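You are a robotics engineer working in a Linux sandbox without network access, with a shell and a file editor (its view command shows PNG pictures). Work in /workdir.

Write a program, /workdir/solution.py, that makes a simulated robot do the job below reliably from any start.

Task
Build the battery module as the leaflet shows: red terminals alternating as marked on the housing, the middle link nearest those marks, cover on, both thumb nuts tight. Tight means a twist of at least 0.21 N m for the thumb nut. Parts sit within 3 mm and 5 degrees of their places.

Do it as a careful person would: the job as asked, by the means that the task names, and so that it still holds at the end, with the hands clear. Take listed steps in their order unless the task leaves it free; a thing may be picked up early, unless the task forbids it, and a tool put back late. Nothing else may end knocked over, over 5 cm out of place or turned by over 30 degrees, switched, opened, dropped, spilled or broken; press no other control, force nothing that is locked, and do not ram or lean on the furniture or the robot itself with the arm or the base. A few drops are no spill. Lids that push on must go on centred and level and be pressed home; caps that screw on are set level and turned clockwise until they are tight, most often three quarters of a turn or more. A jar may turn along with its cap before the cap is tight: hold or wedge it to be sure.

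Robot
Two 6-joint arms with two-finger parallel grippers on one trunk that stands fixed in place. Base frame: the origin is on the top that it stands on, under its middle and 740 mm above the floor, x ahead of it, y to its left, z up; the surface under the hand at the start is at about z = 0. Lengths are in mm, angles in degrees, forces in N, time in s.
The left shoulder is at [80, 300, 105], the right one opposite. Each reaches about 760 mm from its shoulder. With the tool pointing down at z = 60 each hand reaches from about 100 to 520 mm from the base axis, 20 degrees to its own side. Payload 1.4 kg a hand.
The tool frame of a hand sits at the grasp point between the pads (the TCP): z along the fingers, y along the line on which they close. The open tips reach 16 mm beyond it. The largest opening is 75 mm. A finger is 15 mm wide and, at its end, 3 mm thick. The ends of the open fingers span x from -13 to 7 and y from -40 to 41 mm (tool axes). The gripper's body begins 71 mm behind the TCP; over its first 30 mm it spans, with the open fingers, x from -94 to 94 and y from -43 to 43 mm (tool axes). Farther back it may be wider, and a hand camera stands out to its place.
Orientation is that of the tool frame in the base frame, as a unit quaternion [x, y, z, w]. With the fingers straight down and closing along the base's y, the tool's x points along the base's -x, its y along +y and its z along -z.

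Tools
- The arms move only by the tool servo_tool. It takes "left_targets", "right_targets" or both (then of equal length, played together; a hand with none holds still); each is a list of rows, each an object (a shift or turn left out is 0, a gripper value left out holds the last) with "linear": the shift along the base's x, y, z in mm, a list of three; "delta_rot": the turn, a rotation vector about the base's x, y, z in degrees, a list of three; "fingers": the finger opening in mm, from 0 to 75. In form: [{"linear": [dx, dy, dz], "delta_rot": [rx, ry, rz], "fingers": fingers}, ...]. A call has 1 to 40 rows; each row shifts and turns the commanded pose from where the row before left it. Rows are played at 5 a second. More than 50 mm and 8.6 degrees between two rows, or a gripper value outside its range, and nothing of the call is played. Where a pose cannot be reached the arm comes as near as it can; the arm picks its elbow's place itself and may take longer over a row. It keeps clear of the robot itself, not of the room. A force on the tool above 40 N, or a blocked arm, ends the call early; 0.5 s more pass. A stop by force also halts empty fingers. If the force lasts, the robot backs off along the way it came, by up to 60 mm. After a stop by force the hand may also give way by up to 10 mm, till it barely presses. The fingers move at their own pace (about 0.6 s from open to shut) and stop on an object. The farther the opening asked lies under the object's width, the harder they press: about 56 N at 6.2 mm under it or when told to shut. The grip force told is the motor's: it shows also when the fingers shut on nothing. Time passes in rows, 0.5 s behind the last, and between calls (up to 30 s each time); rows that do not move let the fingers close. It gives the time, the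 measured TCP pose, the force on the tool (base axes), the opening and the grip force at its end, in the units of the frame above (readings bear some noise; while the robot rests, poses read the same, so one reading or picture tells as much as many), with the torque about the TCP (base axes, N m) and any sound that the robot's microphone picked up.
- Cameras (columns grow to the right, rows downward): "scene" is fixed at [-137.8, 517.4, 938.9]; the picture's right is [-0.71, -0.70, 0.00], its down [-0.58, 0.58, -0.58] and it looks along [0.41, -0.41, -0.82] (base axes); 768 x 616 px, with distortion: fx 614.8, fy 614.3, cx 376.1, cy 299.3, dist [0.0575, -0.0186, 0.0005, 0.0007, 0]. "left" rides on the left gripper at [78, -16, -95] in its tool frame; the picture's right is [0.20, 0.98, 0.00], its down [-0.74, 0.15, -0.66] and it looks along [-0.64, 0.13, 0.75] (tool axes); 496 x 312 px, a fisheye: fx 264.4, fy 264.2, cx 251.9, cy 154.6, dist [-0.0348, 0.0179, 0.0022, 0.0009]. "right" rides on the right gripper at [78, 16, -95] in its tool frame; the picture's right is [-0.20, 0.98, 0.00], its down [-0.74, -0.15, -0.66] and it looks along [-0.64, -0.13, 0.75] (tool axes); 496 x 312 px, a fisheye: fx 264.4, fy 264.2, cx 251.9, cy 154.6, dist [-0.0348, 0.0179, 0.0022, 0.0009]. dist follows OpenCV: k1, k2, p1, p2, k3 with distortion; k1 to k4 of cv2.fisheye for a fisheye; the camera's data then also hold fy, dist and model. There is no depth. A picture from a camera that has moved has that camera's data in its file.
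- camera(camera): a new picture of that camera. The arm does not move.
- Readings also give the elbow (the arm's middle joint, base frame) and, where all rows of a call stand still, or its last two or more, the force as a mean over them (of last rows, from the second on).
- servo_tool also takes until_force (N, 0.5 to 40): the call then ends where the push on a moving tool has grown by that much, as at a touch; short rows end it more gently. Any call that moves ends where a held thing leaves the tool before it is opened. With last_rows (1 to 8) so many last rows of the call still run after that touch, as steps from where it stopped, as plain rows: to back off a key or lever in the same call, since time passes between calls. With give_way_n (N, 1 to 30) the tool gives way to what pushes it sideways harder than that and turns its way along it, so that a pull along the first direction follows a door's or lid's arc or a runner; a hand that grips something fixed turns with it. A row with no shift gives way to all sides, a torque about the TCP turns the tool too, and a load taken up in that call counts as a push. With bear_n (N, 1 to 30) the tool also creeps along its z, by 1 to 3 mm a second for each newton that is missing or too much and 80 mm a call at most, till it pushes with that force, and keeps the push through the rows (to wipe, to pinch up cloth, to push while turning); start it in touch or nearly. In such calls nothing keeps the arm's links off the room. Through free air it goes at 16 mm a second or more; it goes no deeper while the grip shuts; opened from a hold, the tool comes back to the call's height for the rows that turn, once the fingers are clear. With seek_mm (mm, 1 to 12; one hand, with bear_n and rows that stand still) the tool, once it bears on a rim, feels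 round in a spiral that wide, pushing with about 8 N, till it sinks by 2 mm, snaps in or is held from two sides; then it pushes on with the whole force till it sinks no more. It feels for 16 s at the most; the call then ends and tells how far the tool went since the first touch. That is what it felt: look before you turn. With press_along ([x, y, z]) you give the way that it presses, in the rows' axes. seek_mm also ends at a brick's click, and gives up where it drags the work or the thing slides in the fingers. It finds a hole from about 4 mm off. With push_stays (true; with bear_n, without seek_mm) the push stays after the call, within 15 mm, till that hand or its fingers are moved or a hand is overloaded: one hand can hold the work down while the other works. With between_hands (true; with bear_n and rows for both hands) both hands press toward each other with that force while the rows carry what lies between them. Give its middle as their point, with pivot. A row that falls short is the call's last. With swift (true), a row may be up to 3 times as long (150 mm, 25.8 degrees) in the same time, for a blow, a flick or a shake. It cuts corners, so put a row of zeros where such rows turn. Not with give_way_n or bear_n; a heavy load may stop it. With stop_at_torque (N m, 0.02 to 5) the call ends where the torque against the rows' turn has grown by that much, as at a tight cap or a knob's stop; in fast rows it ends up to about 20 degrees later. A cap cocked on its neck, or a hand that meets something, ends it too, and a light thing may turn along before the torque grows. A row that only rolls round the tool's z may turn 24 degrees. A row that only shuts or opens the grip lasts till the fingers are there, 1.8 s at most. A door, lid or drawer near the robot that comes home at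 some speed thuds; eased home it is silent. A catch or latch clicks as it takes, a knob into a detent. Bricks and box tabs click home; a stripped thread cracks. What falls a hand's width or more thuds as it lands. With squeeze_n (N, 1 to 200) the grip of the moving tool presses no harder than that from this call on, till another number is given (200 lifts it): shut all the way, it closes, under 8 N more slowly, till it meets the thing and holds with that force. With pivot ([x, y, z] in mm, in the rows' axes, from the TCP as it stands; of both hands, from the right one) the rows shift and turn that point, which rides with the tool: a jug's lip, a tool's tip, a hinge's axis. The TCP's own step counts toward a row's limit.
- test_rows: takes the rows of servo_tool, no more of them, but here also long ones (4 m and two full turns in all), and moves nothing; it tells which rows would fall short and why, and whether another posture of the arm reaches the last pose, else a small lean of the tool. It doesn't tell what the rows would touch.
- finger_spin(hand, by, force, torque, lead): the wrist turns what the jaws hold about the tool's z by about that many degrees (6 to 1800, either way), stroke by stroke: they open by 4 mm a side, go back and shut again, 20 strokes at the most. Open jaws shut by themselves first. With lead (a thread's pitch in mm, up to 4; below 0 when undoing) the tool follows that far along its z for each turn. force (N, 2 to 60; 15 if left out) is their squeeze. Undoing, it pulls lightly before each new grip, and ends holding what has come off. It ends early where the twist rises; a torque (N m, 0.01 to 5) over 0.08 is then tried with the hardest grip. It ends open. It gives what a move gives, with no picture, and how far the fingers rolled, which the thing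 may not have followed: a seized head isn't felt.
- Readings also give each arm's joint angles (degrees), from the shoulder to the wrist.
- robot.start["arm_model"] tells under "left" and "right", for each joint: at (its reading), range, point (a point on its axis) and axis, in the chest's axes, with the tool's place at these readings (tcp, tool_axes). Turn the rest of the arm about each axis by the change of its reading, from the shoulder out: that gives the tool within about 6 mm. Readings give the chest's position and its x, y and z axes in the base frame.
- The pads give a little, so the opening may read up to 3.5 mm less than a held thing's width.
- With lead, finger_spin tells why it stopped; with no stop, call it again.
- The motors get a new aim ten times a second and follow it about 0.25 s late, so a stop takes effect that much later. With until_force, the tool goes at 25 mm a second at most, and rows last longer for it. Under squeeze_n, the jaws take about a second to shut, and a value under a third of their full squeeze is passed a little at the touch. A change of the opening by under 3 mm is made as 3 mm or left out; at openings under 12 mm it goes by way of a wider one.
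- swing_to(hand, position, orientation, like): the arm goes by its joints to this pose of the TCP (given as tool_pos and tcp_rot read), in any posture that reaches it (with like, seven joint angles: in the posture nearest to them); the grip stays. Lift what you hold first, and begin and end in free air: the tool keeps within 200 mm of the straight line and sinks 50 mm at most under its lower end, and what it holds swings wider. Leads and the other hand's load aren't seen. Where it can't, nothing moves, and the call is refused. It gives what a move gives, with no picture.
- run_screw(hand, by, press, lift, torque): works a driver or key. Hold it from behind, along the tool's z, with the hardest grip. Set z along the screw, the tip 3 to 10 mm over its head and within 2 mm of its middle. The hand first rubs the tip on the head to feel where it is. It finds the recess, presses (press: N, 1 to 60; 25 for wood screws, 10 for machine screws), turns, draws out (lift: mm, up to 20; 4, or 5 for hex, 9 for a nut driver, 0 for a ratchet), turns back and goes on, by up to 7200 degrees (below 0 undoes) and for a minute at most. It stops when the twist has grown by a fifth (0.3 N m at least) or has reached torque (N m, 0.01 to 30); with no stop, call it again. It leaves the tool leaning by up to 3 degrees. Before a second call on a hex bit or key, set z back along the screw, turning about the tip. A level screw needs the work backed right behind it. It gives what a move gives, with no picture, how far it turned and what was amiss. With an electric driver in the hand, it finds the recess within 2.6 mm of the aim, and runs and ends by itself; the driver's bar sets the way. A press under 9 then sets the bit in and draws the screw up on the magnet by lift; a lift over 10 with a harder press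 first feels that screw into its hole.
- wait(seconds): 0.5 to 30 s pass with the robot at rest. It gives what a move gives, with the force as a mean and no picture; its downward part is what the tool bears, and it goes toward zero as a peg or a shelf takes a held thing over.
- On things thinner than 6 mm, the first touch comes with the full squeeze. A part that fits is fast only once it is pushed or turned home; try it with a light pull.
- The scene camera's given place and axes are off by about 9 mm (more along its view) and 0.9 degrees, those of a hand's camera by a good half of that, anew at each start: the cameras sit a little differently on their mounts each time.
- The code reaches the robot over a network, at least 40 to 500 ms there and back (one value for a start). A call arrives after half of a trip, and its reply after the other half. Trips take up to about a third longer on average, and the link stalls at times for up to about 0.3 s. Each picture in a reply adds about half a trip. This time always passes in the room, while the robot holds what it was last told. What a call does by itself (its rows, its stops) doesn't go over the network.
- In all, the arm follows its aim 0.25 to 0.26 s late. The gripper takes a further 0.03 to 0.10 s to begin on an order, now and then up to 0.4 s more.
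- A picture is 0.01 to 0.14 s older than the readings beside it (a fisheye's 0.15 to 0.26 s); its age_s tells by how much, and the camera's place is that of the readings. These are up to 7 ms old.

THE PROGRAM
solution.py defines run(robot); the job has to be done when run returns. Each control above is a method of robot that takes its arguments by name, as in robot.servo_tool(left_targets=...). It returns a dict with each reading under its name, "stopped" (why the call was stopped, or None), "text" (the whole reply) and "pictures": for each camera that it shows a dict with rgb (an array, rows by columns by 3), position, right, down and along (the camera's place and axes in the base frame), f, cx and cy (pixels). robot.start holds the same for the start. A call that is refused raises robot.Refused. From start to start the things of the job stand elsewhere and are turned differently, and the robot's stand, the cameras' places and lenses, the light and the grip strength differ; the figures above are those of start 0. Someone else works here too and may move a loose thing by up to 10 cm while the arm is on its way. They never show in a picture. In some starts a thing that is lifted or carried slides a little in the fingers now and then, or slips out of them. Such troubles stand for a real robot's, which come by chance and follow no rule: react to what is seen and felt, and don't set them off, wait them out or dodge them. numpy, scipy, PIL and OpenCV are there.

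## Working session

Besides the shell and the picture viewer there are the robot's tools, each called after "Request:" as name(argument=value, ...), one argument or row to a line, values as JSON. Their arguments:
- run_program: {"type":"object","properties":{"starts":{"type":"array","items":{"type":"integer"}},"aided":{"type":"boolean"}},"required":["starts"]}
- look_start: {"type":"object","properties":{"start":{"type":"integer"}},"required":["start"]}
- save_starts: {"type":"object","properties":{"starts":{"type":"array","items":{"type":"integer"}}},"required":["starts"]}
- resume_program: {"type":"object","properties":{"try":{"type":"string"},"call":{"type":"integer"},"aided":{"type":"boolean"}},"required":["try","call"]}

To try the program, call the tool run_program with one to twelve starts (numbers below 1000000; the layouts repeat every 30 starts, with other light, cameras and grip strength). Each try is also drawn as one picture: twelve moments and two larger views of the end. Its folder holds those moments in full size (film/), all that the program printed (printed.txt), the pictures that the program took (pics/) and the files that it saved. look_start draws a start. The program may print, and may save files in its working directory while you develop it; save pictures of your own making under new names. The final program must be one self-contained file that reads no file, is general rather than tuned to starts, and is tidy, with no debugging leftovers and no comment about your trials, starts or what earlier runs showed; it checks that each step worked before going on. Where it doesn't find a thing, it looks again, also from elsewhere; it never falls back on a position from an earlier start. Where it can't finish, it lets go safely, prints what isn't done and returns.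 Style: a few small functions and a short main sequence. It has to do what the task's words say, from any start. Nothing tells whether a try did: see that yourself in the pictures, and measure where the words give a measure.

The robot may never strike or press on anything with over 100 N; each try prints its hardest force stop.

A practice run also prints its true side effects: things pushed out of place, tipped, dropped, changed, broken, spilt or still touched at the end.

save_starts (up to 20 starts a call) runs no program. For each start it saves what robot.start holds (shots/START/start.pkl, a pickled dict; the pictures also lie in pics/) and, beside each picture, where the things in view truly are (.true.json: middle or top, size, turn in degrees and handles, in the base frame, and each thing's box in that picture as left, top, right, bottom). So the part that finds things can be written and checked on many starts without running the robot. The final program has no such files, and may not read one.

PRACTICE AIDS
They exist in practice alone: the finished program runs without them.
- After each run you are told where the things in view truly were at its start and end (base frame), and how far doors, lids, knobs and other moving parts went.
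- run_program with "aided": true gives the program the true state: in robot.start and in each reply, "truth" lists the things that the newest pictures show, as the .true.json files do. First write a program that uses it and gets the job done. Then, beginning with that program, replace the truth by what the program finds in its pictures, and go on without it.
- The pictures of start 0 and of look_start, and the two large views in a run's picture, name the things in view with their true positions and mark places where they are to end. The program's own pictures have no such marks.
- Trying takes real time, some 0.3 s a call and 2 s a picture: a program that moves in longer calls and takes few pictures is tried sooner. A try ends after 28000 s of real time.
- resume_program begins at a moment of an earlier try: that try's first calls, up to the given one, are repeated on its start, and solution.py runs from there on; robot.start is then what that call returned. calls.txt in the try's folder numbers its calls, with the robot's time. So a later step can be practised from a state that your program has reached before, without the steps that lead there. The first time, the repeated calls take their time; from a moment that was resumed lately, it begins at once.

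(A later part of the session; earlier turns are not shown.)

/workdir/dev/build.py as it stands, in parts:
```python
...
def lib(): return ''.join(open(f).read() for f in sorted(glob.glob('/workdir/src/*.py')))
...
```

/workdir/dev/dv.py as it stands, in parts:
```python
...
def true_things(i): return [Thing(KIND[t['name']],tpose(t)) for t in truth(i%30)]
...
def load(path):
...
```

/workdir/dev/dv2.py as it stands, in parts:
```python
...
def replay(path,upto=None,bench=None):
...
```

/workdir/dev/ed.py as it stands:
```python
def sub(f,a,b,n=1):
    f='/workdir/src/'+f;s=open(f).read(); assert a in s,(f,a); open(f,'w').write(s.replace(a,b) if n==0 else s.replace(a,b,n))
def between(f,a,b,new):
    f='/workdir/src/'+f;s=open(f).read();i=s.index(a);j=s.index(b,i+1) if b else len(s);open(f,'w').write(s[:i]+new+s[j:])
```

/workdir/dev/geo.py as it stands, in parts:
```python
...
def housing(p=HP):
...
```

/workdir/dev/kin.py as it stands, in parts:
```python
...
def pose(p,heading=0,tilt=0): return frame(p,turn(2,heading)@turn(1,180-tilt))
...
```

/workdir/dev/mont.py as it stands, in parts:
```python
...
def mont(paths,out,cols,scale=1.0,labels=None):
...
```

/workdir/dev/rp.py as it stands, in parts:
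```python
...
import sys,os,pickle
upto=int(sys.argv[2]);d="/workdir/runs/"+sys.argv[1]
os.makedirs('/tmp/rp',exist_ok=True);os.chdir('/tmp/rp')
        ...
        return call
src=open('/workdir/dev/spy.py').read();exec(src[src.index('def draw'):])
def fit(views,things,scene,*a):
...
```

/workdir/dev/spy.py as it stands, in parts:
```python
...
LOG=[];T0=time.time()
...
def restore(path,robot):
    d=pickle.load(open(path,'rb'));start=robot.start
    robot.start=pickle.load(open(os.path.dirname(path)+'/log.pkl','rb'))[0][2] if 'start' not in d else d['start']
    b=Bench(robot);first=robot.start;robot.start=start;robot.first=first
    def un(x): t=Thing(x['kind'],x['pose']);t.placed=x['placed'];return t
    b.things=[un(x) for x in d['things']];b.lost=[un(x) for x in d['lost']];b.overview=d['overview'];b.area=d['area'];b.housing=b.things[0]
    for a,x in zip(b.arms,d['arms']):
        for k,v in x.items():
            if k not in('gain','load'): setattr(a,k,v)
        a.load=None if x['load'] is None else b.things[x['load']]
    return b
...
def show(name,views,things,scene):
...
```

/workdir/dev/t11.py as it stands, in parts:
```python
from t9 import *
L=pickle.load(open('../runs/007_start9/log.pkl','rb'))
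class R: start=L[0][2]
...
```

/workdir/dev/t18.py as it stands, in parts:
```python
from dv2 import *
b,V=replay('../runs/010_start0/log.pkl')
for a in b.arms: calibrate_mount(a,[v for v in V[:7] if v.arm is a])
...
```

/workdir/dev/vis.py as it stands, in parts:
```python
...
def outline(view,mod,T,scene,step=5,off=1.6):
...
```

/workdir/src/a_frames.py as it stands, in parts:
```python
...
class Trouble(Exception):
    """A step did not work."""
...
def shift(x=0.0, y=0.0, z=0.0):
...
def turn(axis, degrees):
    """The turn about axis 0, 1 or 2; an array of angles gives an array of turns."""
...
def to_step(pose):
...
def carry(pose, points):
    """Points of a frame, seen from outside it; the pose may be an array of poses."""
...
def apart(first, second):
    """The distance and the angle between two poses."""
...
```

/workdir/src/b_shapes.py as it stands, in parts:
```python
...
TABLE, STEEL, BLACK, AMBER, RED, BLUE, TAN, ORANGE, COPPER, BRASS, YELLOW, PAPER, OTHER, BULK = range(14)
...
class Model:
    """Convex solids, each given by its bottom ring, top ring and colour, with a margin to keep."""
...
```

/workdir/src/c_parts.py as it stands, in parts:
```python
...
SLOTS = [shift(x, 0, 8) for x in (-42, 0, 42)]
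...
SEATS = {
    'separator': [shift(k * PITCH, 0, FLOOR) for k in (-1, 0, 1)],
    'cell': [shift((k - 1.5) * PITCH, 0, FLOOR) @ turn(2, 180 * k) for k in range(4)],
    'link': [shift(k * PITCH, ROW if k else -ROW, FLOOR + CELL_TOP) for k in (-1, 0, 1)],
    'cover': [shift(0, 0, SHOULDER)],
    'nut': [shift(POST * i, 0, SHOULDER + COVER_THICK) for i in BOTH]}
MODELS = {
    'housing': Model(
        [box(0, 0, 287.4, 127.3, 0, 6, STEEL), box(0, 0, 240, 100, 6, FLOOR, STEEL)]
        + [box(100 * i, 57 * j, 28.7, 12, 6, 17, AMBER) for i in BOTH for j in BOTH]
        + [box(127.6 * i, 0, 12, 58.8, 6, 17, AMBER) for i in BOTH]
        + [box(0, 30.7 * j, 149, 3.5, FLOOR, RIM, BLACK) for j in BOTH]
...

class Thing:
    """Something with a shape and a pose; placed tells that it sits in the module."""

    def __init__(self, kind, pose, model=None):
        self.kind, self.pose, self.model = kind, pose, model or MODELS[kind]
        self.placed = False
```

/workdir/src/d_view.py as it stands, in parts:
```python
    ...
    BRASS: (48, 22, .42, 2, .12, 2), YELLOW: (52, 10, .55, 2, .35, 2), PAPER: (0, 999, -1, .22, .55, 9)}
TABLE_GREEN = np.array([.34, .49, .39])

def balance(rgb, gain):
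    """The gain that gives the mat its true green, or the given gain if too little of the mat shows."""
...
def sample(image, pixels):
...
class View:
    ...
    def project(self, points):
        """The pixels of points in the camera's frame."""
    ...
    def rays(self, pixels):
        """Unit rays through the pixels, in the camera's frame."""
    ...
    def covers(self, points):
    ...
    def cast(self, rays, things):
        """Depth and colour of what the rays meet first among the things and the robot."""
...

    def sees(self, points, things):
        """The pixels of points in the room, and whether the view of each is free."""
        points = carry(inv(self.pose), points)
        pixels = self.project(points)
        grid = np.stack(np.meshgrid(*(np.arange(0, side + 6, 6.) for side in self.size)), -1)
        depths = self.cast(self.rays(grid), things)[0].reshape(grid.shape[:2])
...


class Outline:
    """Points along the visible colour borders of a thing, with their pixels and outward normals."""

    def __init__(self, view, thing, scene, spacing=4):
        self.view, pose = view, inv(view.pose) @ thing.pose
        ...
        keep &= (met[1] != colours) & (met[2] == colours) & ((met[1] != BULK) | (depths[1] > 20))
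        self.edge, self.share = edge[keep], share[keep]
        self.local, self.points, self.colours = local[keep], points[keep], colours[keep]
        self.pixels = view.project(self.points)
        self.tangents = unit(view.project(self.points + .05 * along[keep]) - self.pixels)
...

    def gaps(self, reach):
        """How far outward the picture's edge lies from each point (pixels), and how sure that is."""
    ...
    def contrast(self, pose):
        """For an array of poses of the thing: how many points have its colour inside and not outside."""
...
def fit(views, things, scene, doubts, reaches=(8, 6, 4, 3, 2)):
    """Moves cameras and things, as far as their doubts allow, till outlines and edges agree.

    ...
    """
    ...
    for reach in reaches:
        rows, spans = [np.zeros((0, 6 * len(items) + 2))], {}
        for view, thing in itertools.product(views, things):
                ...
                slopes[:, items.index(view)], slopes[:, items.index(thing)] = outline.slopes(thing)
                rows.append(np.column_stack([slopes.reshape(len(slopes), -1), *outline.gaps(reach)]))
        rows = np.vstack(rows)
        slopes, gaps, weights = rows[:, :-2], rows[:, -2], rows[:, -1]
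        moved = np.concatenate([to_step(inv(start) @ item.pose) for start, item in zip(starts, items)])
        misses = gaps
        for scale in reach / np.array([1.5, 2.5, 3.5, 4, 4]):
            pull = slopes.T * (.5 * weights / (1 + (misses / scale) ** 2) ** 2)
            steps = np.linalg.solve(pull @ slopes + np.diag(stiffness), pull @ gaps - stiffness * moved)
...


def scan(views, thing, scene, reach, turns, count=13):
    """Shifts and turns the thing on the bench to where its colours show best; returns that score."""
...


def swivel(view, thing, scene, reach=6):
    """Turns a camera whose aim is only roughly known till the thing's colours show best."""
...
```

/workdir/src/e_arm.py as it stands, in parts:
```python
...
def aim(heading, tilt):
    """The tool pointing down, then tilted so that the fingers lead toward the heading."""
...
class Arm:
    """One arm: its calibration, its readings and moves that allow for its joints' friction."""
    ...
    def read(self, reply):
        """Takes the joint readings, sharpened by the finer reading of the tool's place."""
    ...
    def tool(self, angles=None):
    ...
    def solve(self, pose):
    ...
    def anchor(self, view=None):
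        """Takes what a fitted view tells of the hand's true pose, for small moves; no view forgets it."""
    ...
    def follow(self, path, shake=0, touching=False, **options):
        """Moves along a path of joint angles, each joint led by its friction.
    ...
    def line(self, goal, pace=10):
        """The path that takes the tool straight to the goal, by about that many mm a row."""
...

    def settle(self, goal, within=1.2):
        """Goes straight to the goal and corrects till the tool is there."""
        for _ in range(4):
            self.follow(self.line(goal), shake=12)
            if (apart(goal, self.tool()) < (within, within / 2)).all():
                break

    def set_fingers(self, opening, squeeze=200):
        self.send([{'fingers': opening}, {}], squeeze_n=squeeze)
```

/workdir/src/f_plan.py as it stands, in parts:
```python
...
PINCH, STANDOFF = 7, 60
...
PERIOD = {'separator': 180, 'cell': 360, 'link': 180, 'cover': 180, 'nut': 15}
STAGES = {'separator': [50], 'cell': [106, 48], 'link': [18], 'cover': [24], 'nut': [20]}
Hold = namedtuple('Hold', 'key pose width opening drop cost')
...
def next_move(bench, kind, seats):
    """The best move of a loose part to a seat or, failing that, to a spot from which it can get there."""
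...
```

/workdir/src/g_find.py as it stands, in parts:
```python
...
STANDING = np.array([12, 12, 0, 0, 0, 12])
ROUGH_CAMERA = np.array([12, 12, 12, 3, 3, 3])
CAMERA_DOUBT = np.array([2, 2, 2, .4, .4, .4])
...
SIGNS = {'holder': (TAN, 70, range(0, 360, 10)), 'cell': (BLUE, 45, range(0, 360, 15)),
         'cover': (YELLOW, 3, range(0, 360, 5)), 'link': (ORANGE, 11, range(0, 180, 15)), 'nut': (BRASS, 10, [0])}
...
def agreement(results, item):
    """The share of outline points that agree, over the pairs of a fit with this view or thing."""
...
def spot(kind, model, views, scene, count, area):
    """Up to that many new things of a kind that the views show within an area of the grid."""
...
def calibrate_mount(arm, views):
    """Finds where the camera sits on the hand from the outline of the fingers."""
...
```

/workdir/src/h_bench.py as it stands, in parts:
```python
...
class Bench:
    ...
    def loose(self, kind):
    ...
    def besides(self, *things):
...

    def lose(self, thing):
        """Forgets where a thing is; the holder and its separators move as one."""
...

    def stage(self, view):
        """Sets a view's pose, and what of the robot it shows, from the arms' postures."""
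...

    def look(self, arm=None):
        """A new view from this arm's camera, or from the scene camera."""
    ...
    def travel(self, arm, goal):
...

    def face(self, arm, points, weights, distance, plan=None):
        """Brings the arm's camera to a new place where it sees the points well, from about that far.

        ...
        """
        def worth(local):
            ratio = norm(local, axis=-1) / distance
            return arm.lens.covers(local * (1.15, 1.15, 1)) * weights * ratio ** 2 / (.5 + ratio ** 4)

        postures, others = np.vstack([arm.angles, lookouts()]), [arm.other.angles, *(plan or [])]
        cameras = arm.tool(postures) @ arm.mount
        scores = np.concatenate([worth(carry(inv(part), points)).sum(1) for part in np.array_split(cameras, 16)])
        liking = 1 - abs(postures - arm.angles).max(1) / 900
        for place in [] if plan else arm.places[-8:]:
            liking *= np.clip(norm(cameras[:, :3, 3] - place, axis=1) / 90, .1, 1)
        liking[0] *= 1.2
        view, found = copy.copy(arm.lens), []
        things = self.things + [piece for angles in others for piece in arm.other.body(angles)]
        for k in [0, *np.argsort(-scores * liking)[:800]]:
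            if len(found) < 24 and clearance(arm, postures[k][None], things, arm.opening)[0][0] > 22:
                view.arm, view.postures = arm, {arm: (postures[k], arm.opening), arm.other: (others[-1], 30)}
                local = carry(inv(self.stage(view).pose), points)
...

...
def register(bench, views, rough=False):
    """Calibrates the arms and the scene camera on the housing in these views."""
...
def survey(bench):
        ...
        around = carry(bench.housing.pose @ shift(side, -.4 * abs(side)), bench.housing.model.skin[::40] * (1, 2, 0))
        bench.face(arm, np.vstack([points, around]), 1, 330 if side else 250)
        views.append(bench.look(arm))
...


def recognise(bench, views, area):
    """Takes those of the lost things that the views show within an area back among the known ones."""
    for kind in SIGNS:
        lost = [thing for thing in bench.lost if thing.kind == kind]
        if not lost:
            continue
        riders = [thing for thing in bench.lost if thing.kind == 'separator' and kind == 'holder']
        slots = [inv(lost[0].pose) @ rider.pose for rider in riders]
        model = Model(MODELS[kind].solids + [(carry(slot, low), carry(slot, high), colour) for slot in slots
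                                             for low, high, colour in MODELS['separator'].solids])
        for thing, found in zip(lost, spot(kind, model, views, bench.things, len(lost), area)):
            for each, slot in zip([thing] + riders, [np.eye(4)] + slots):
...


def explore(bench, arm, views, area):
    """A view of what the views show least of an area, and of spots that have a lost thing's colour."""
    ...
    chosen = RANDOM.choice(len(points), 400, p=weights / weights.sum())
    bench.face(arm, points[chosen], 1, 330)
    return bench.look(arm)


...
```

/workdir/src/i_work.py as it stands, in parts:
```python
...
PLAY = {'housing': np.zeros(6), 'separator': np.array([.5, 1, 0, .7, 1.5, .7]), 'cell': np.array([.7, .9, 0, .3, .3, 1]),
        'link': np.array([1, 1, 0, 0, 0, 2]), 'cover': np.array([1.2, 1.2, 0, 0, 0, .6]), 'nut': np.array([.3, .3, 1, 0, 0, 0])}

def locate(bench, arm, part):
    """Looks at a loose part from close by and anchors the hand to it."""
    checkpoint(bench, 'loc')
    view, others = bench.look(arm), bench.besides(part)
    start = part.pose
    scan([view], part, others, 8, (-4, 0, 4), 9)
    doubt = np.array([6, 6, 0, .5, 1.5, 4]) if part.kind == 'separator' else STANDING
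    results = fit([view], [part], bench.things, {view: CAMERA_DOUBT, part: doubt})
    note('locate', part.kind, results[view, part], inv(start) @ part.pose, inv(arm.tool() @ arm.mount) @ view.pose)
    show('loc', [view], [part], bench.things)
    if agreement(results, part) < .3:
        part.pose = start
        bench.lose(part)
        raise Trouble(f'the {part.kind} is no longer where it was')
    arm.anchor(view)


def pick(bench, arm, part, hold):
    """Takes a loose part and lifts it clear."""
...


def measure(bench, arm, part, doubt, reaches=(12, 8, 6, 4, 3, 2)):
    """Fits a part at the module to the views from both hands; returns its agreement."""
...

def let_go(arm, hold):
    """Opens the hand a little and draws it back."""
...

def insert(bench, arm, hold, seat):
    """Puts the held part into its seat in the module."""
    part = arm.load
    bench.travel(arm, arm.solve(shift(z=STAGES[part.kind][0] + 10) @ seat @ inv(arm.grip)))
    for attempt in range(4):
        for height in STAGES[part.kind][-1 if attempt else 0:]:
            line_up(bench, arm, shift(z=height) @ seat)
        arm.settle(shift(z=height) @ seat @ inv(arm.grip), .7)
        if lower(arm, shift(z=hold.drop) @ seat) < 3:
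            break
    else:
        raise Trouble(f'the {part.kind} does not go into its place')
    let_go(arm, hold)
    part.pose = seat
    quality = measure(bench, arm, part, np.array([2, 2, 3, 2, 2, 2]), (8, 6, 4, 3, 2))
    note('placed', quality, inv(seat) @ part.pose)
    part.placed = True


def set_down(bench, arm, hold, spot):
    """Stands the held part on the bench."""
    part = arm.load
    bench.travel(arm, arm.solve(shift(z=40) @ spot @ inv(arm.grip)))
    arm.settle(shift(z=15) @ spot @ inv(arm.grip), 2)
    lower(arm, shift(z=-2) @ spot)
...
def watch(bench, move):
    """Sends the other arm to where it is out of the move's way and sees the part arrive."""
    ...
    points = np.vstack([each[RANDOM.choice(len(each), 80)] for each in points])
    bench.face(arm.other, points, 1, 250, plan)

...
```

View /workdir/dev/a.png

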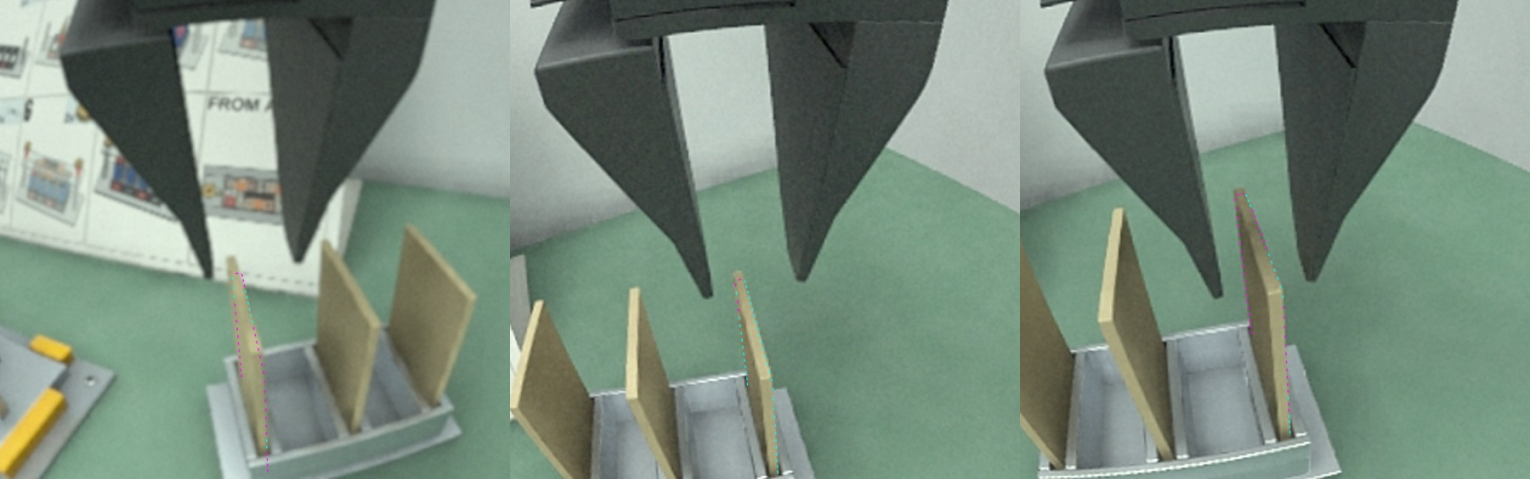

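```bash
cd /workdir/dev; python3 - <<'E'
from ed import *
between('d_view.py','def scan','def swivel','''def scan(views, thing, scene, reach, turns, count=13, plane=None):
    """Shifts and turns the thing, on the bench or in this frame's plane, to where its colours show best."""
    plane = shift(*thing.pose[:3, 3]) if plane is None else plane
    steps = np.linspace(-reach, reach, count)
    shifts = np.array([plane @ shift(x, y) @ inv(plane) for x in steps for y in steps])
    start, best = thing.pose, (-np.inf, None)
    for angle in turns:
        thing.pose = plane @ turn(2, angle) @ inv(plane) @ start
        poses = shifts @ thing.pose
        scores = sum(Outline(view, thing, scene + [thing], 5).contrast(poses) for view in views)
        best = max(best, (scores.max(), poses[scores.argmax()]), key=lambda pair: pair[0])
    thing.pose = best[1]


''')
between('c_parts.py','class Thing',None,'''class Thing:
    """Something with a shape and a pose; placed tells that it sits in the module."""

    def __init__(self, kind, pose, model=None):
        self.kind, self.pose, self.model = kind, pose, model or MODELS[kind]
        self.placed = False


def joined(things):
    """The things as one rigid body, in the frame of the first."""
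    slots = [inv(things[0].pose) @ thing.pose for thing in things]
    solids = [(carry(slot, low), carry(slot, high), colour)
              for thing, slot in zip(things, slots) for low, high, colour in thing.model.solids]
    return Thing(things[0].kind, things[0].pose, Model(solids))


def move_together(things, pose):
    """Moves the things as one rigid body, so that the first gets this pose."""
    change = pose @ inv(things[0].pose)
    for thing in things:
        thing.pose = change @ thing.pose


''')
between('h_bench.py','    def lose','    def stage','''    def group(self, thing):
        """The things that move with this one: the holder and its separators go together."""
        things = self.things + self.lost
        holder = next(each for each in things if each.kind == 'holder')
        rack = [holder] + [each for each in things if each.kind == 'separator'
                           and min(apart(holder.pose @ slot, each.pose)[0] for slot in SLOTS) < 6]
        return rack if thing in rack else [thing]

    def lose(self, thing):
        group = self.group(thing)
        self.things, self.lost = self.besides(*group), self.lost + group

''')
between('h_bench.py','def recognise','def explore','''def recognise(bench, views, area):
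    """Takes those of the lost things that the views show within an area back among the known ones."""
    for kind in SIGNS:
        groups = [bench.group(thing) for thing in bench.lost if thing.kind == kind]
        found = spot(kind, joined(groups[0]).model, views, bench.things, len(groups), area) if groups else []
        for group, thing in zip(groups, found):
            move_together(group, thing.pose)
            bench.things, bench.lost = bench.things + group, [each for each in bench.lost if each not in group]


''')
between('h_bench.py','        def worth','        postures, others','''        def worth(local):
            ratio = norm(local, axis=-1) / distance
            return (sample(window, view.project(local)) > .9) * (local[..., 2] > 0) * ratio ** 2 / (.5 + ratio ** 4)

        view = copy.copy(arm.lens)
        view.arm, view.postures = arm, {arm: (arm.angles, arm.opening)}
        window = self.stage(view).depths([]) > 150
        window = cv2.erode(window.astype(np.float32), np.ones((5, 5)), borderValue=0)
        window = cv2.resize(window, None, fx=6, fy=6)
''')
sub('h_bench.py',"        view, found = copy.copy(arm.lens), []\n        things = self","        found, things = [], self")
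sub('h_bench.py',"view.arm, view.postures = arm, {arm: (postures[k], arm.opening), arm.other: (others[-1], 30)}","view.postures = {arm: (postures[k], arm.opening), arm.other: (others[-1], 30)}")
sub('h_bench.py',"def face(self, arm, points, weights, distance, plan=None)","def face(self, arm, points, distance, plan=None)")
sub('h_bench.py',"around]), 1, 330","around]), 330")
sub('h_bench.py',"points[chosen], 1, 330","points[chosen], 330")
sub('i_work.py',"points, 1, 250, plan","points, 250, plan")
between('d_view.py','    def sees','class Outline','''    def depths(self, things):
        """The depth of the nearest thing round every sixth pixel."""
        grid = np.stack(np.meshgrid(*(np.arange(0, side + 6, 6.) for side in self.size)), -1)
        depths = self.cast(self.rays(grid), things)[0].reshape(grid.shape[:2])
        return cv2.erode(np.minimum(depths, 1e4).astype(np.float32), np.ones((3, 3)))

    def sees(self, points, things):
        """The pixels of points in the room, and whether the view of each is free."""
        points = carry(inv(self.pose), points)
        pixels = self.project(points)
        return pixels, self.covers(points) & (sample(self.depths(things), pixels / 6) > norm(points, axis=-1) - 10)


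''')
between('e_arm.py','    def settle','    def set_fingers','''    def settle(self, goal, within=1.2):
        """Goes straight to the goal and corrects till the tool is there; its height matters less."""
        for _ in range(4):
            miss = (goal - self.tool())[:3, 3] * (1, 1, .5)
            if norm(miss) < within and apart(goal, self.tool())[1] < .3 + within / 2:
                break
            self.follow(self.line(goal), shake=12)

''')
between('i_work.py','def locate','def pick','''def locate(bench, arm, part):
    """Looks at a loose part from close by and anchors the hand to it."""
    checkpoint(bench, 'loc')
    view, group = bench.look(arm), bench.group(part)
    body, others = joined(group), bench.besides(*group)
    scan([view], body, others, 9, (-4, 0, 4), 10)
    results = fit([view], [body], others + [body], {view: CAMERA_DOUBT, body: STANDING})
    note('locate', part.kind, results[view, body], inv(group[0].pose) @ body.pose, inv(arm.tool() @ arm.mount) @ view.pose)
    show('loc', [view], [body], others + [body])
    if agreement(results, body) < .3:
        bench.lose(part)
        raise Trouble(f'the {part.kind} is no longer where it was')
    move_together(group, body.pose)
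    arm.anchor(view)


''')
between('i_work.py','def measure','def let_go','''def measure(bench, arm, part, doubt):
    """Fits a part at the module to the views from both hands; returns its agreement."""
    checkpoint(bench, 'mea')
    views = [bench.look(arm), bench.look(arm.other)]
    module = [copy.copy(thing) for thing in bench.besides(part) if thing.placed or thing is bench.housing]
    others = [thing for thing in bench.besides(part, bench.housing) if not thing.placed] + module
    doubts = {part: doubt, **{thing: PLAY[thing.kind] for thing in module}, **dict.fromkeys(views, CAMERA_DOUBT)}
    fit(views, module, others + [part], doubts, (10, 8, 5, 3))
    for view in views:
        view.arm.anchor(view)
    start = part.pose
    if arm.load:
        part.pose = arm.tool() @ arm.grip
        start = part.pose
        scan(views, part, others, 8, range(-8, 9, 2), 17, arm.tool() @ shift(z=PINCH) @ turn(0, 90))
    mid = part.pose
    results = fit(views, module + [part], others + [part], doubts, (6, 4, 3, 2, 2))
    note('measure', part.kind, [tuple(np.round(results[v, t]).astype(int).tolist()) for v in views for t in (part, module[0])], inv(start) @ mid, inv(start) @ part.pose, *[inv(v.arm.tool() @ v.arm.mount) @ v.pose for v in views])
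    show('mea', views, module + [part], others + [part])
    for view in views:
        view.arm.anchor(view)
    return agreement(results, part)


def line_up(bench, arm, goal):
    """Brings the held part near the goal and corrects till the cameras show it there."""
    closing = abs(inv(arm.grip)[:3, 1])
    for attempt in range(4):
        arm.settle(goal @ inv(arm.grip), 1 if attempt else 2.5)
        if measure(bench, arm, arm.load, np.r_[3 - closing, 1 + 2 * closing]) < .3:
            raise Trouble(f'the {arm.load.kind} does not show in the hand')
        arm.grip = inv(arm.tool()) @ arm.load.pose
        miss = to_step(inv(goal) @ arm.load.pose)
        note('miss', miss)
        if norm(miss[:2]) < 3 and norm(miss[3:]) < 2:
            return


def lower(arm, goal, wiggle=0):
    """Lets the held part down to the goal, in a spiral that wide; returns how far it stays above."""
    path = list(arm.line(goal @ inv(arm.grip), 4))
    for share in np.linspace(0, 1, 30) if wiggle else ():
        radius, angle = wiggle * min(1.3 * share, 5 - 5 * share), 6 * np.pi * share
        path.append(arm.solve(shift(radius * np.cos(angle), radius * np.sin(angle)) @ goal @ inv(arm.grip)))
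    arm.follow(path, shake=8, touching=True)
    miss = to_step(inv(goal) @ arm.load.pose)
    note('lowered', wiggle, miss, arm.reply[arm.side + '_contact_force'])
    return miss[2]


''')
between('i_work.py','def insert','def set_down','''def insert(bench, arm, hold, seat):
    """Puts the held part into its seat in the module."""
    part = arm.load
    *heights, height = STAGES[part.kind]
    bench.travel(arm, arm.solve(shift(z=STAGES[part.kind][0] + 8) @ seat @ inv(arm.grip)))
    for above in heights:
        line_up(bench, arm, shift(z=above) @ seat)
    for _ in range(4):
        line_up(bench, arm, shift(z=height) @ seat)
        arm.settle(shift(z=height - 3) @ seat @ inv(arm.grip), .7)
        inside = shift(z=height - 21) @ seat
        if lower(arm, inside) < 6 or lower(arm, inside, 3) < 6:
            break
    else:
        raise Trouble(f'the {part.kind} does not go into its place')
    lower(arm, shift(z=hold.drop or -3) @ seat)
    let_go(arm, hold)
    part.pose = seat
    quality = measure(bench, arm, part, np.array([2, 2, 3, 2, 2, 2]))
    note('placed', quality, inv(seat) @ part.pose)
    part.placed = True


''')
sub('f_plan.py',"{'separator': [50], 'cell': [106, 48], 'link': [18], 'cover': [24], 'nut': [20]}","{'separator': [48], 'cell': [106, 48], 'link': [18], 'cover': [24], 'nut': [21]}")
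E
python3 build.py spy.py x4.py; cat > off.py <<'E'
# offline: restore a checkpoint and feed the logged replies from there
import os,sys,pickle
import build;exec(build.lib());exec(open('/workdir/dev/spy.py').read())
from mont import mont
os.makedirs('/tmp/rp',exist_ok=True);os.chdir('/tmp/rp')
def note(*a): print(' '.join(' '.join(map(_f,a)).split()).replace('[ ','[').replace('-0. ','0 ').replace('. ',' '))
def checkpoint(*a): pass
_L={}
def at(run,ck):
    d='/workdir/runs/'+run
    if d not in _L: _L.clear();_L[d]=pickle.load(open(d+'/log.pkl','rb'))
    L=_L[d];k0=int(''.join(c for c in ck if c.isdigit()))
    class Rb:
        start=L[0][2];Refused=KeyError;k=k0
        def __getattr__(s,n):
            if n=='first' or n.startswith('__'): raise AttributeError
            def call(**kw):
                s.k+=1;assert L[s.k][0]==n,(s.k,n,L[s.k][0]);return L[s.k][2]
            return call
    LOG[:]=L[:k0+1]
    b=restore(d+'/'+ck+'.pkl',Rb())
    for a in b.arms:
        if a.load: a.load.pose=a.tool()@a.grip
    return b
E
cat > t19.py <<'E'
exec(open('off.py').read())
L=pickle.load(open('/workdir/runs/011_start26/log.pkl','rb'))
import shutil
d=pickle.load(open('/workdir/runs/011_start26/ck56.pkl','rb'));d['start']=L[0][2]
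for a in d['arms']: a['grip']=None
pickle.dump(d,open('/workdir/runs/011_start26/xx56.pkl','wb'))
b=at('011_start26','xx56');R=b.arms[1]
part=min(b.loose('separator'),key=lambda t:abs(t.pose[1,3]+292));seat=b.housing.pose@SEATS['separator'][2]
for k in (70,80,91,102):
    for a in b.arms: a.anchor();a.read(L[k][2]) if 'clock' in L[k][2] else None
    R.load=part;R.grip=inv(shift(z=72)@aim(90,18)@shift(z=-PINCH));part.pose=R.tool()@R.grip;b.robot.k=k;LOG[:]=L[:k+1]
    measure(b,R,part,np.r_[2,3,3,3,1,1]);note(inv(seat)@part.pose)
t0=time.time();m=next_move(b,'cell',[b.housing.pose@s for s in SEATS['cell']]);print(time.time()-t0)
Arm.follow=lambda s,p,**k:print(len(p),p[-1]);watch(b,m);print(time.time()-t0)
E
python3 t19.py
```

```text
measure separator [(67, 78), (230, 347), (13, 34), (286, 370)] [0 -3.4 2.9 -2 0 0 ] [0.1 -3.2 3 -0.5 0.2 0 ] [-0.2 -0.2 0.1 -0.1 0 0 ] [-0.3 0.1 -0.2 0 0.1 0 ]
[-1.4 -2.9 49.9 -0.6 0.4 0.2]
measure separator [(59, 80), (233, 341), (14, 33), (286, 371)] [0 -4.4 2.6 -2 0 0 ] [0 -4.2 3.3 -0.9 0.2 0 ] [-0.3 -0.2 0.1 0 0.1 0 ] [-0.2 0 -0.1 0 0 0 ]
[0 -4.2 51.2 -0.6 -0.1 -0.2]
measure separator [(52, 80), (224, 332), (16, 32), (284, 371)] [0 -2.2 3.5 0 0 0 ] [0 -3.6 3.9 0 0.1 0.1] [-0.2 -0.2 0.1 0 0.1 0 ] [-0.2 0 0 0 0.1 0 ]
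[-0.5 -1.9 52.6 1.3 -0.3 -0.2]
measure separator [(47, 78), (224, 339), (16, 33), (283, 370)] [0 -2.2 3.5 0 0 0 ] [0.4 -0.8 2.2 -0.4 0.1 0.4] [-0.1 -0.2 0.1 0 0 0 ] [-0.3 -0.1 -0.2 0 0 0.1]
[0.4 0.3 49.3 1 -0.4 0.1]
1.329747200012207
10 [ 35.6  -11.21 100.09  64.88  -7.    33.37]
2.114039421081543
```

```bash
cd /workdir/dev; python3 -c "
from mont import mont;import cv2
a=cv2.imread('/tmp/rp/v082_mea.jpg');b=cv2.imread('/tmp/rp/v104_mea.jpg')
mont([a[210:624,380:620],a[880:1160,470:770],b[210:624,380:620],b[880:1160,470:770]],'a.png',4,1.4)"
```

```text
[ WARN:0@0.007] global loadsave.cpp:275 findDecoder imread_('/tmp/rp/v082_mea.jpg'): can't open/read file: check file path/integrity
[ WARN:0@0.007] global loadsave.cpp:275 findDecoder imread_('/tmp/rp/v104_mea.jpg'): can't open/read file: check file path/integrity
Traceback (most recent call last):
  File "<string>", line 4, in <module>
    mont([a[210:624,380:620],a[880:1160,470:770],b[210:624,380:620],b[880:1160,470:770]],'a.png',4,1.4)
          ~^^^^^^^^^^^^^^^^^
TypeError: 'NoneType' object is not subscriptable
```

View /workdir/dev/a.png

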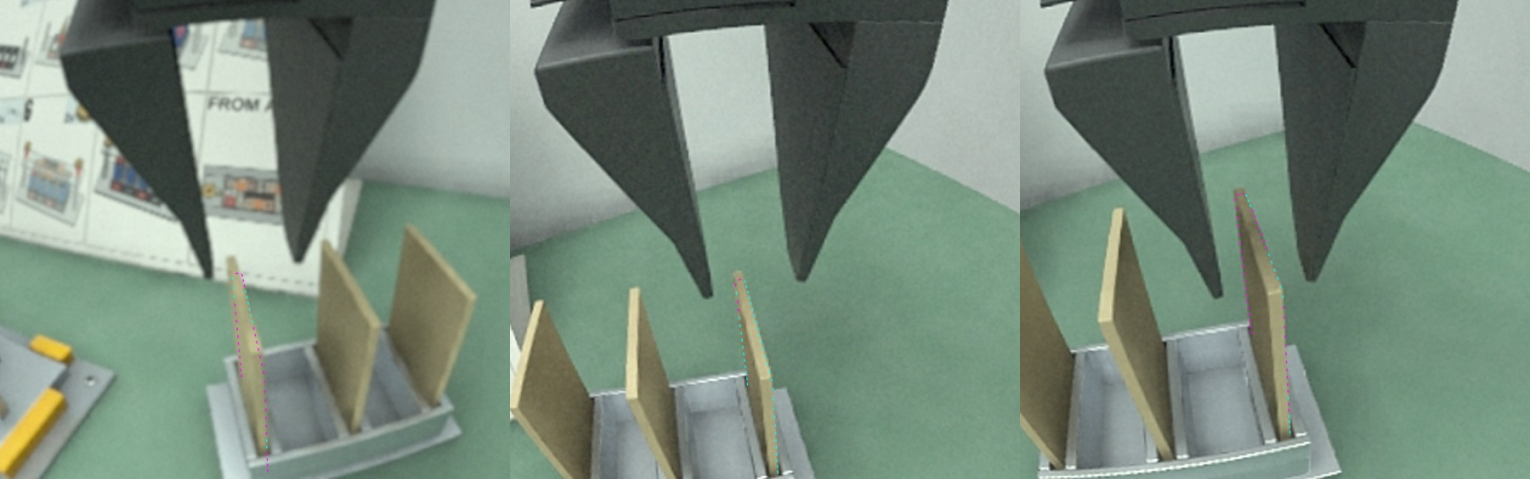

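```bash
cd /workdir/dev; ls /tmp/rp/*mea*; python3 -c "
from mont import mont;import cv2
a=cv2.imread('/tmp/rp/v080_mea.jpg');b=cv2.imread('/tmp/rp/v102_mea.jpg')
mont([a[210:624,380:620],a[880:1160,470:770],b[210:624,380:620],b[880:1160,470:770]],'a.png',4,1.3)"
```

```text
/tmp/rp/v070_mea.jpg
/tmp/rp/v080_mea.jpg
/tmp/rp/v091_mea.jpg
/tmp/rp/v102_mea.jpg
```

View /workdir/dev/a.png

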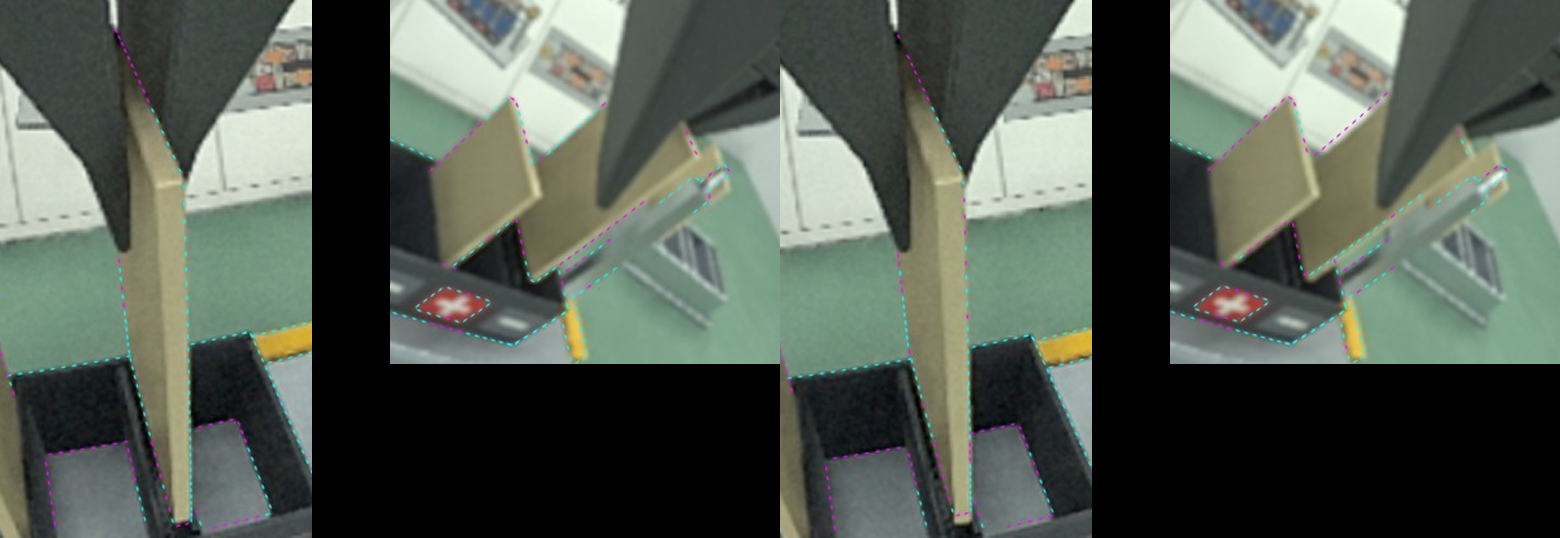

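```bash
cd /workdir/dev; python3 - <<'E'
from ed import *
sub('d_view.py',"        self.edge, self.share = edge[keep], share[keep]\n","        self.edge, self.share = edge[keep], share[keep]\n        self.worth = 1.5 / (1 + np.bincount(self.edge)[self.edge] / 4)\n")
sub('d_view.py',"6 * len(items) + 2))]","6 * len(items) + 3))]")
sub('d_view.py',"*outline.gaps(reach)]))","*outline.gaps(reach), outline.worth]))")
sub('d_view.py',"slopes, gaps, weights = rows[:, :-2], rows[:, -2], rows[:, -1]","slopes, (gaps, weights, worth) = rows[:, :-3], rows[:, -3:].T")
sub('d_view.py',"(.5 * weights / (1","(2 * worth * weights / (1")
sub('d_view.py',"np.array([1.5, 2.5, 3.5, 4, 4])","np.array([1, 1.5, 2, 2.5, 2.5])")
E
python3 t19.py
```

```text
measure separator [(67, 75), (235, 348), (13, 34), (288, 372)] [0 -3.4 2.9 -2 0 0 ] [0.3 -2.7 1.8 -1.2 0.3 0.1] [-0.3 -0.2 0 0 0.1 0 ] [-0.6 0.1 -0.1 0 0.1 0 ]
[-1.3 -2.1 48.8 -1.4 0.5 0.3]
measure separator [(61, 80), (235, 341), (16, 32), (284, 372)] [0 -4.4 2.6 -2 0 0 ] [0.2 -3.4 3.2 -0.3 0.2 0 ] [-0.3 -0.3 -0.1 -0.1 0.1 0 ] [-0.4 0.2 0 0 0.1 0 ]
[0.2 -3 51.1 -0.2 -0.1 -0.1]
measure separator [(55, 80), (223, 330), (16, 33), (283, 371)] [0 -3.4 2.9 -2 0 0 ] [0.2 -3.7 3.3 -0.2 0.2 0 ] [-0.6 -0.4 -0.2 -0.1 0.1 0.1] [-0.4 0.4 0 0.1 0.1 0 ]
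[-0.4 -1.6 52.2 1 -0.2 -0.2]
measure separator [(46, 74), (221, 338), (16, 33), (288, 370)] [0 -2.2 3.5 0 0 0 ] [0.5 -0.7 2.1 -0.5 0.2 0.4] [-0.3 -0.2 0 0 0.1 0.1] [-0.2 0.2 0 0 0 0 ]
[0.3 0.6 49.4 0.9 -0.4 0.1]
1.417884349822998
10 [ 35.6  -11.21 100.09  64.88  -7.    33.37]
2.2308971881866455
```

```bash
cd /workdir/dev; cat >> t19.py <<'E'
b.robot.k=102;V=[b.look(R),b.look(R.other)]
ims=[]
for v,(y0,y1,x0,x1) in zip(V,((105,312,190,310),(128,268,235,385))):
    im=v.image[::-1,::-1][y0:y1,x0:x1];m=v.maps[TAN][::-1,::-1][y0:y1,x0:x1];hsv=cv2.cvtColor(im.copy(),cv2.COLOR_RGB2HSV)
    ims+=[(np.clip(im[...,::-1],0,1)**.7*255).astype(np.uint8),cv2.cvtColor((m*255).astype(np.uint8),cv2.COLOR_GRAY2BGR)]
print(hsv[75:88,75].T)
mont(ims,'/workdir/dev/a.png',4,2.5)
E
python3 t19.py | tail -3
```

```text
[[56.21 56.46 56.06 54.29 54.29 52.42 55.76 55.48 57.33 55.33 55.33 53.68 55.47]
 [ 0.36  0.36  0.36  0.37  0.37  0.37  0.37  0.36  0.37  0.37  0.37  0.37  0.38]
 [ 0.36  0.36  0.35  0.35  0.35  0.35  0.34  0.34  0.34  0.34  0.34  0.34  0.34]]
```

View /workdir/dev/a.png

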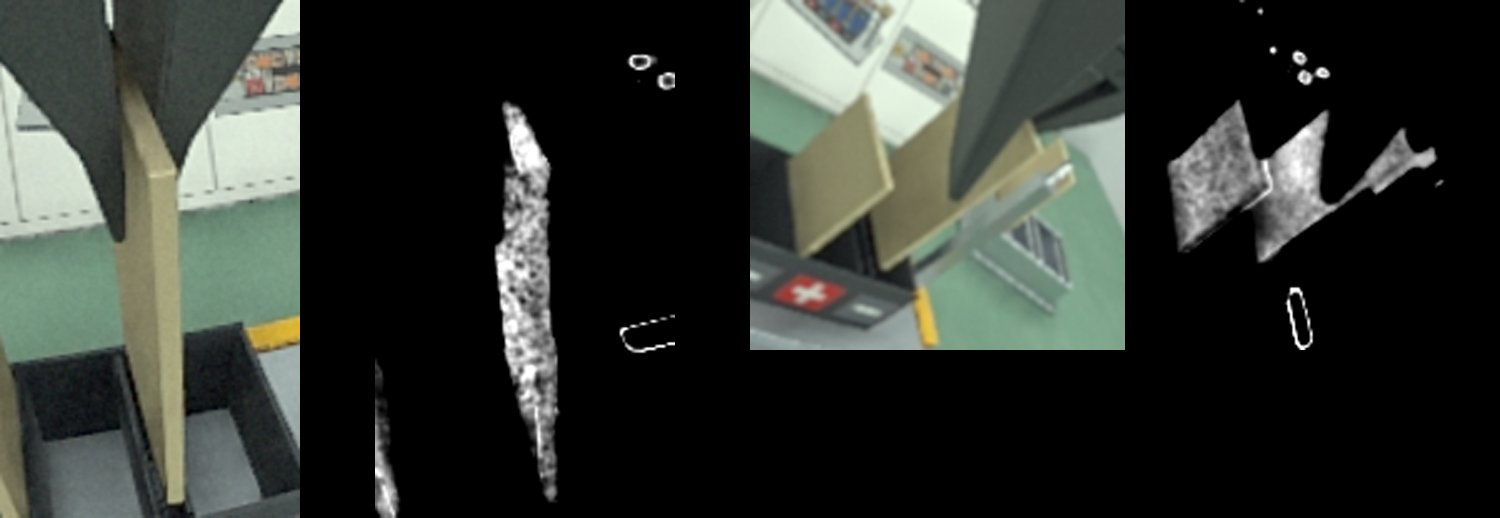

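```bash
cd /workdir/dev; cat > t20.py <<'E'
from dv2 import *
import glob
for d in ['011_start26','011_start3','010_start6']:
    L=pickle.load(open('../runs/%s/log.pkl'%d,'rb'))
    for cam in('left','right'):
        rows=[]
        for n,k,r in L:
            if n=='start' or (n=='camera' and k['camera']==cam):
                rgb=r['pictures'][cam]['rgb'];g=balance(rgb,np.zeros(3));px=cv2.blur(rgb,(5,5)).reshape(-1,3).astype(float)
                s=(px.max(1)-px.min(1))/(px.max(1)+1);w=px[(s<.15)&(px.max(1)>130)&(px.max(1)<250)]
                w=np.median(w,0) if len(w)>500 else np.ones(3)
                rows.append('%d,%.2f,%.2f|%d,%.2f,%.2f'%(TABLE_GREEN[1]/g[1],g[1]/g[0]*.34/.49,g[1]/g[2]*.39/.49,w[1],w[0]/w[1],w[2]/w[1]))
        print(d,cam,'  '.join(rows[:9]))
E
python3 t20.py 2>/dev/null
```

```text
011_start26 left 128,0.74,0.88|191,0.98,1.03  136,0.74,0.87|193,0.97,1.04  136,0.74,0.88|174,0.97,1.03  125,0.74,0.87|174,0.97,1.03  118,0.75,0.88|200,0.98,1.01  122,0.75,0.88|178,0.96,1.03  125,0.75,0.88|188,0.97,1.02  114,0.75,0.88|171,0.96,1.03  114,0.75,0.88|170,0.97,1.03
011_start26 right 101,0.71,0.89|136,0.93,1.05  116,0.71,0.89|155,0.94,1.05  111,0.71,0.89|158,0.95,1.06  118,0.71,0.89|165,0.95,1.04  102,0.72,0.90|150,0.94,1.05  111,0.71,0.89|185,0.95,1.04  114,0.72,0.90|179,0.94,1.05  99,0.71,0.89|146,0.93,1.05  116,0.72,0.89|159,0.94,1.06
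011_start3 left 116,0.73,0.89|195,0.95,1.03  113,0.72,0.88|180,0.95,1.03  116,0.72,0.88|169,0.94,1.04  106,0.72,0.88|162,0.94,1.04  110,0.73,0.88|188,0.96,1.02  112,0.72,0.87|174,0.94,1.03  95,0.72,0.87|157,0.95,1.03
011_start3 right 116,0.75,0.84|149,0.97,1.01  118,0.74,0.85|152,0.97,1.00  131,0.76,0.85|171,0.98,1.00  125,0.74,0.85|164,0.96,1.01  130,0.75,0.85|171,0.96,1.00  118,0.75,0.85|176,0.97,0.99  121,0.75,0.85|189,0.97,1.01  124,0.75,0.85|165,0.96,1.00
010_start6 left 123,0.72,0.86|170,0.95,1.02  118,0.73,0.87|174,0.96,1.02  102,0.73,0.86|150,0.95,1.03  114,0.73,0.87|171,0.96,1.02  110,0.74,0.88|189,0.96,1.03  111,0.74,0.87|193,0.96,1.01  113,0.73,0.88|196,0.96,1.01  113,0.73,0.87|146,0.95,1.03  116,0.72,0.86|148,0.95,1.03
010_start6 right 105,0.74,0.87|145,0.95,1.03  112,0.74,0.87|149,0.96,1.03  114,0.75,0.88|176,0.97,1.02  123,0.75,0.88|168,0.96,1.04  106,0.76,0.89|156,0.97,1.03  125,0.76,0.89|160,0.97,1.04  129,0.75,0.88|191,0.98,1.01  118,0.75,0.88|150,0.95,1.03  112,0.74,0.87|147,0.97,1.03
```

```bash
cd /workdir/dev; sed -i 's/TABLE_GREEN = np.array(\[.34, .49, .39\])/TABLE_GREEN = np.array([.375, .49, .42])/' ../src/d_view.py; cat > t21.py <<'E'
from dv2 import *
import collections
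note=lambda *a:0
S=collections.defaultdict(list)
def harvest(v,T):
    T=[t for t in T if t.kind!='leaflet']
    vis=[t for t in T if len(Outline(v,t,T).points)>15]
    if not vis: return
    r=fit([v],vis,T,{v:ROUGH_CAMERA},(8,6,4,3,2))
    if agreement(r,v)<.45: return
    px=np.stack(np.meshgrid(np.arange(v.size[0]),np.arange(v.size[1])),-1).astype(float)
    d,c=v.cast(v.rays(px),T);c=c.reshape(px.shape[:2]).astype(np.uint8);d=d.reshape(c.shape)
    hsv=cv2.cvtColor(cv2.GaussianBlur(v.image,(0,0),.8),cv2.COLOR_RGB2HSV)
    for k in range(1,11):
        m=cv2.erode(((c==k)&(d>135)&(d<1500)).astype(np.uint8),np.ones((3,3) if k in(COPPER,YELLOW,RED) else (5,5)))>0
        if m.sum()>12: x=hsv[m];S[k].append(x[np.random.choice(len(x),200)])
for d in ['011_start26','011_start3','011_start13','010_start6','010_start0','007_start9','007_start29','007_start13']:
    st=int(d.split('start')[1]);b,V=replay('../runs/%s/log.pkl'%d,26 if d[:3]=='011' else None)
    for a in b.arms: calibrate_mount(a,[v for v in V if v.arm is a][:3])
    T=true_things(st);b.housing=[t for t in T if t.kind=='housing'][0];b.things=[b.housing]
    register(b,[b.stage(v) for v in V],True)
    for v in V: harvest(b.stage(v),T)
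pickle.dump(dict(S),open('hsv.pkl','wb'))
N='TABLE STEEL BLACK AMBER RED BLUE TAN ORANGE COPPER BRASS YELLOW'.split()
for k in sorted(S):
    x=np.vstack(S[k]);x[:,0]=(x[:,0]+60)%360-60
    print(N[k],len(S[k]),*[np.percentile(x[:,j],[2,10,50,90,98]).round(2) for j in range(3)])
import matplotlib
E
python3 t21.py 2>&1 | tail -14; cat > t22.py <<'E'
import pickle,numpy as np,cv2
from mont import mont
S=pickle.load(open('hsv.pkl','rb'));N='TABLE STEEL BLACK AMBER RED BLUE TAN ORANGE COPPER BRASS YELLOW'.split()
ims=[]
for k in (3,4,6,7,8,9,10,5):
    x=np.vstack(S[k]);h=(x[:,0]+30)%360-(200 if k==5 else 0)
    im=np.full((200,360,3),255,np.uint8)
    for g in range(0,120,10): im[:,g*3]=200 if g!=30 else 100
    for g in range(10): im[g*20]=200
    rgb=cv2.cvtColor(x[None].astype(np.float32),cv2.COLOR_HSV2BGR)[0]
    for a,s,c in zip(h,x[:,1],rgb):
        if 0<=a<120: im[int(199-min(s,.99)*200),int(a*3)]=np.clip(c*200,0,255)
    ims.append(im)
mont(ims,'a.png',4,1,[N[k] for k in (3,4,6,7,8,9,10,5)])
E
python3 t22.py
```

```text
STEEL 98 [-10.62 138.79 222.01 240.3  263.65] [0.02 0.04 0.07 0.14 0.2 ] [0.28 0.36 0.5  0.9  1.06]
BLACK 102 [ 33.57 128.43 212.14 237.68 265.12] [0.01 0.03 0.09 0.18 0.26] [0.05 0.08 0.14 0.23 0.37]
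AMBER 89 [34.23 36.56 38.06 39.22 40.06] [0.52 0.74 0.82 0.9  0.95] [0.4  0.54 0.86 0.96 1.  ]
RED 80 [-2.25 -0.58  0.77  2.36  4.17] [0.16 0.28 0.64 0.76 0.81] [0.38 0.44 0.6  0.76 0.82]
BLUE 91 [162.21 210.82 213.43 216.   217.7 ] [0.04 0.53 0.78 0.84 0.86] [0.28 0.33 0.43 0.52 0.59]
TAN 79 [36.35 37.55 40.23 43.17 45.23] [0.31 0.34 0.37 0.4  0.43] [0.25 0.32 0.44 0.56 0.67]
ORANGE 65 [15.79 17.27 18.79 20.29 21.03] [0.61 0.68 0.78 0.87 0.91] [0.34 0.43 0.85 0.99 1.11]
COPPER 64 [17.89 19.64 23.5  30.41 40.94] [0.22 0.36 0.45 0.56 0.64] [0.29 0.36 0.5  0.88 1.09]
BRASS 72 [38.4  39.3  43.6  70.92 86.12] [0.3  0.44 0.51 0.57 0.63] [0.22 0.24 0.5  0.89 1.03]
YELLOW 42 [44.62 45.11 46.32 48.42 51.88] [0.4  0.52 0.64 0.74 0.79] [0.47 0.59 0.73 0.87 0.97]
Traceback (most recent call last):
  File "/workdir/dev/t21.py", line 28, in <module>
    import matplotlib
ModuleNotFoundError: No module named 'matplotlib'
```

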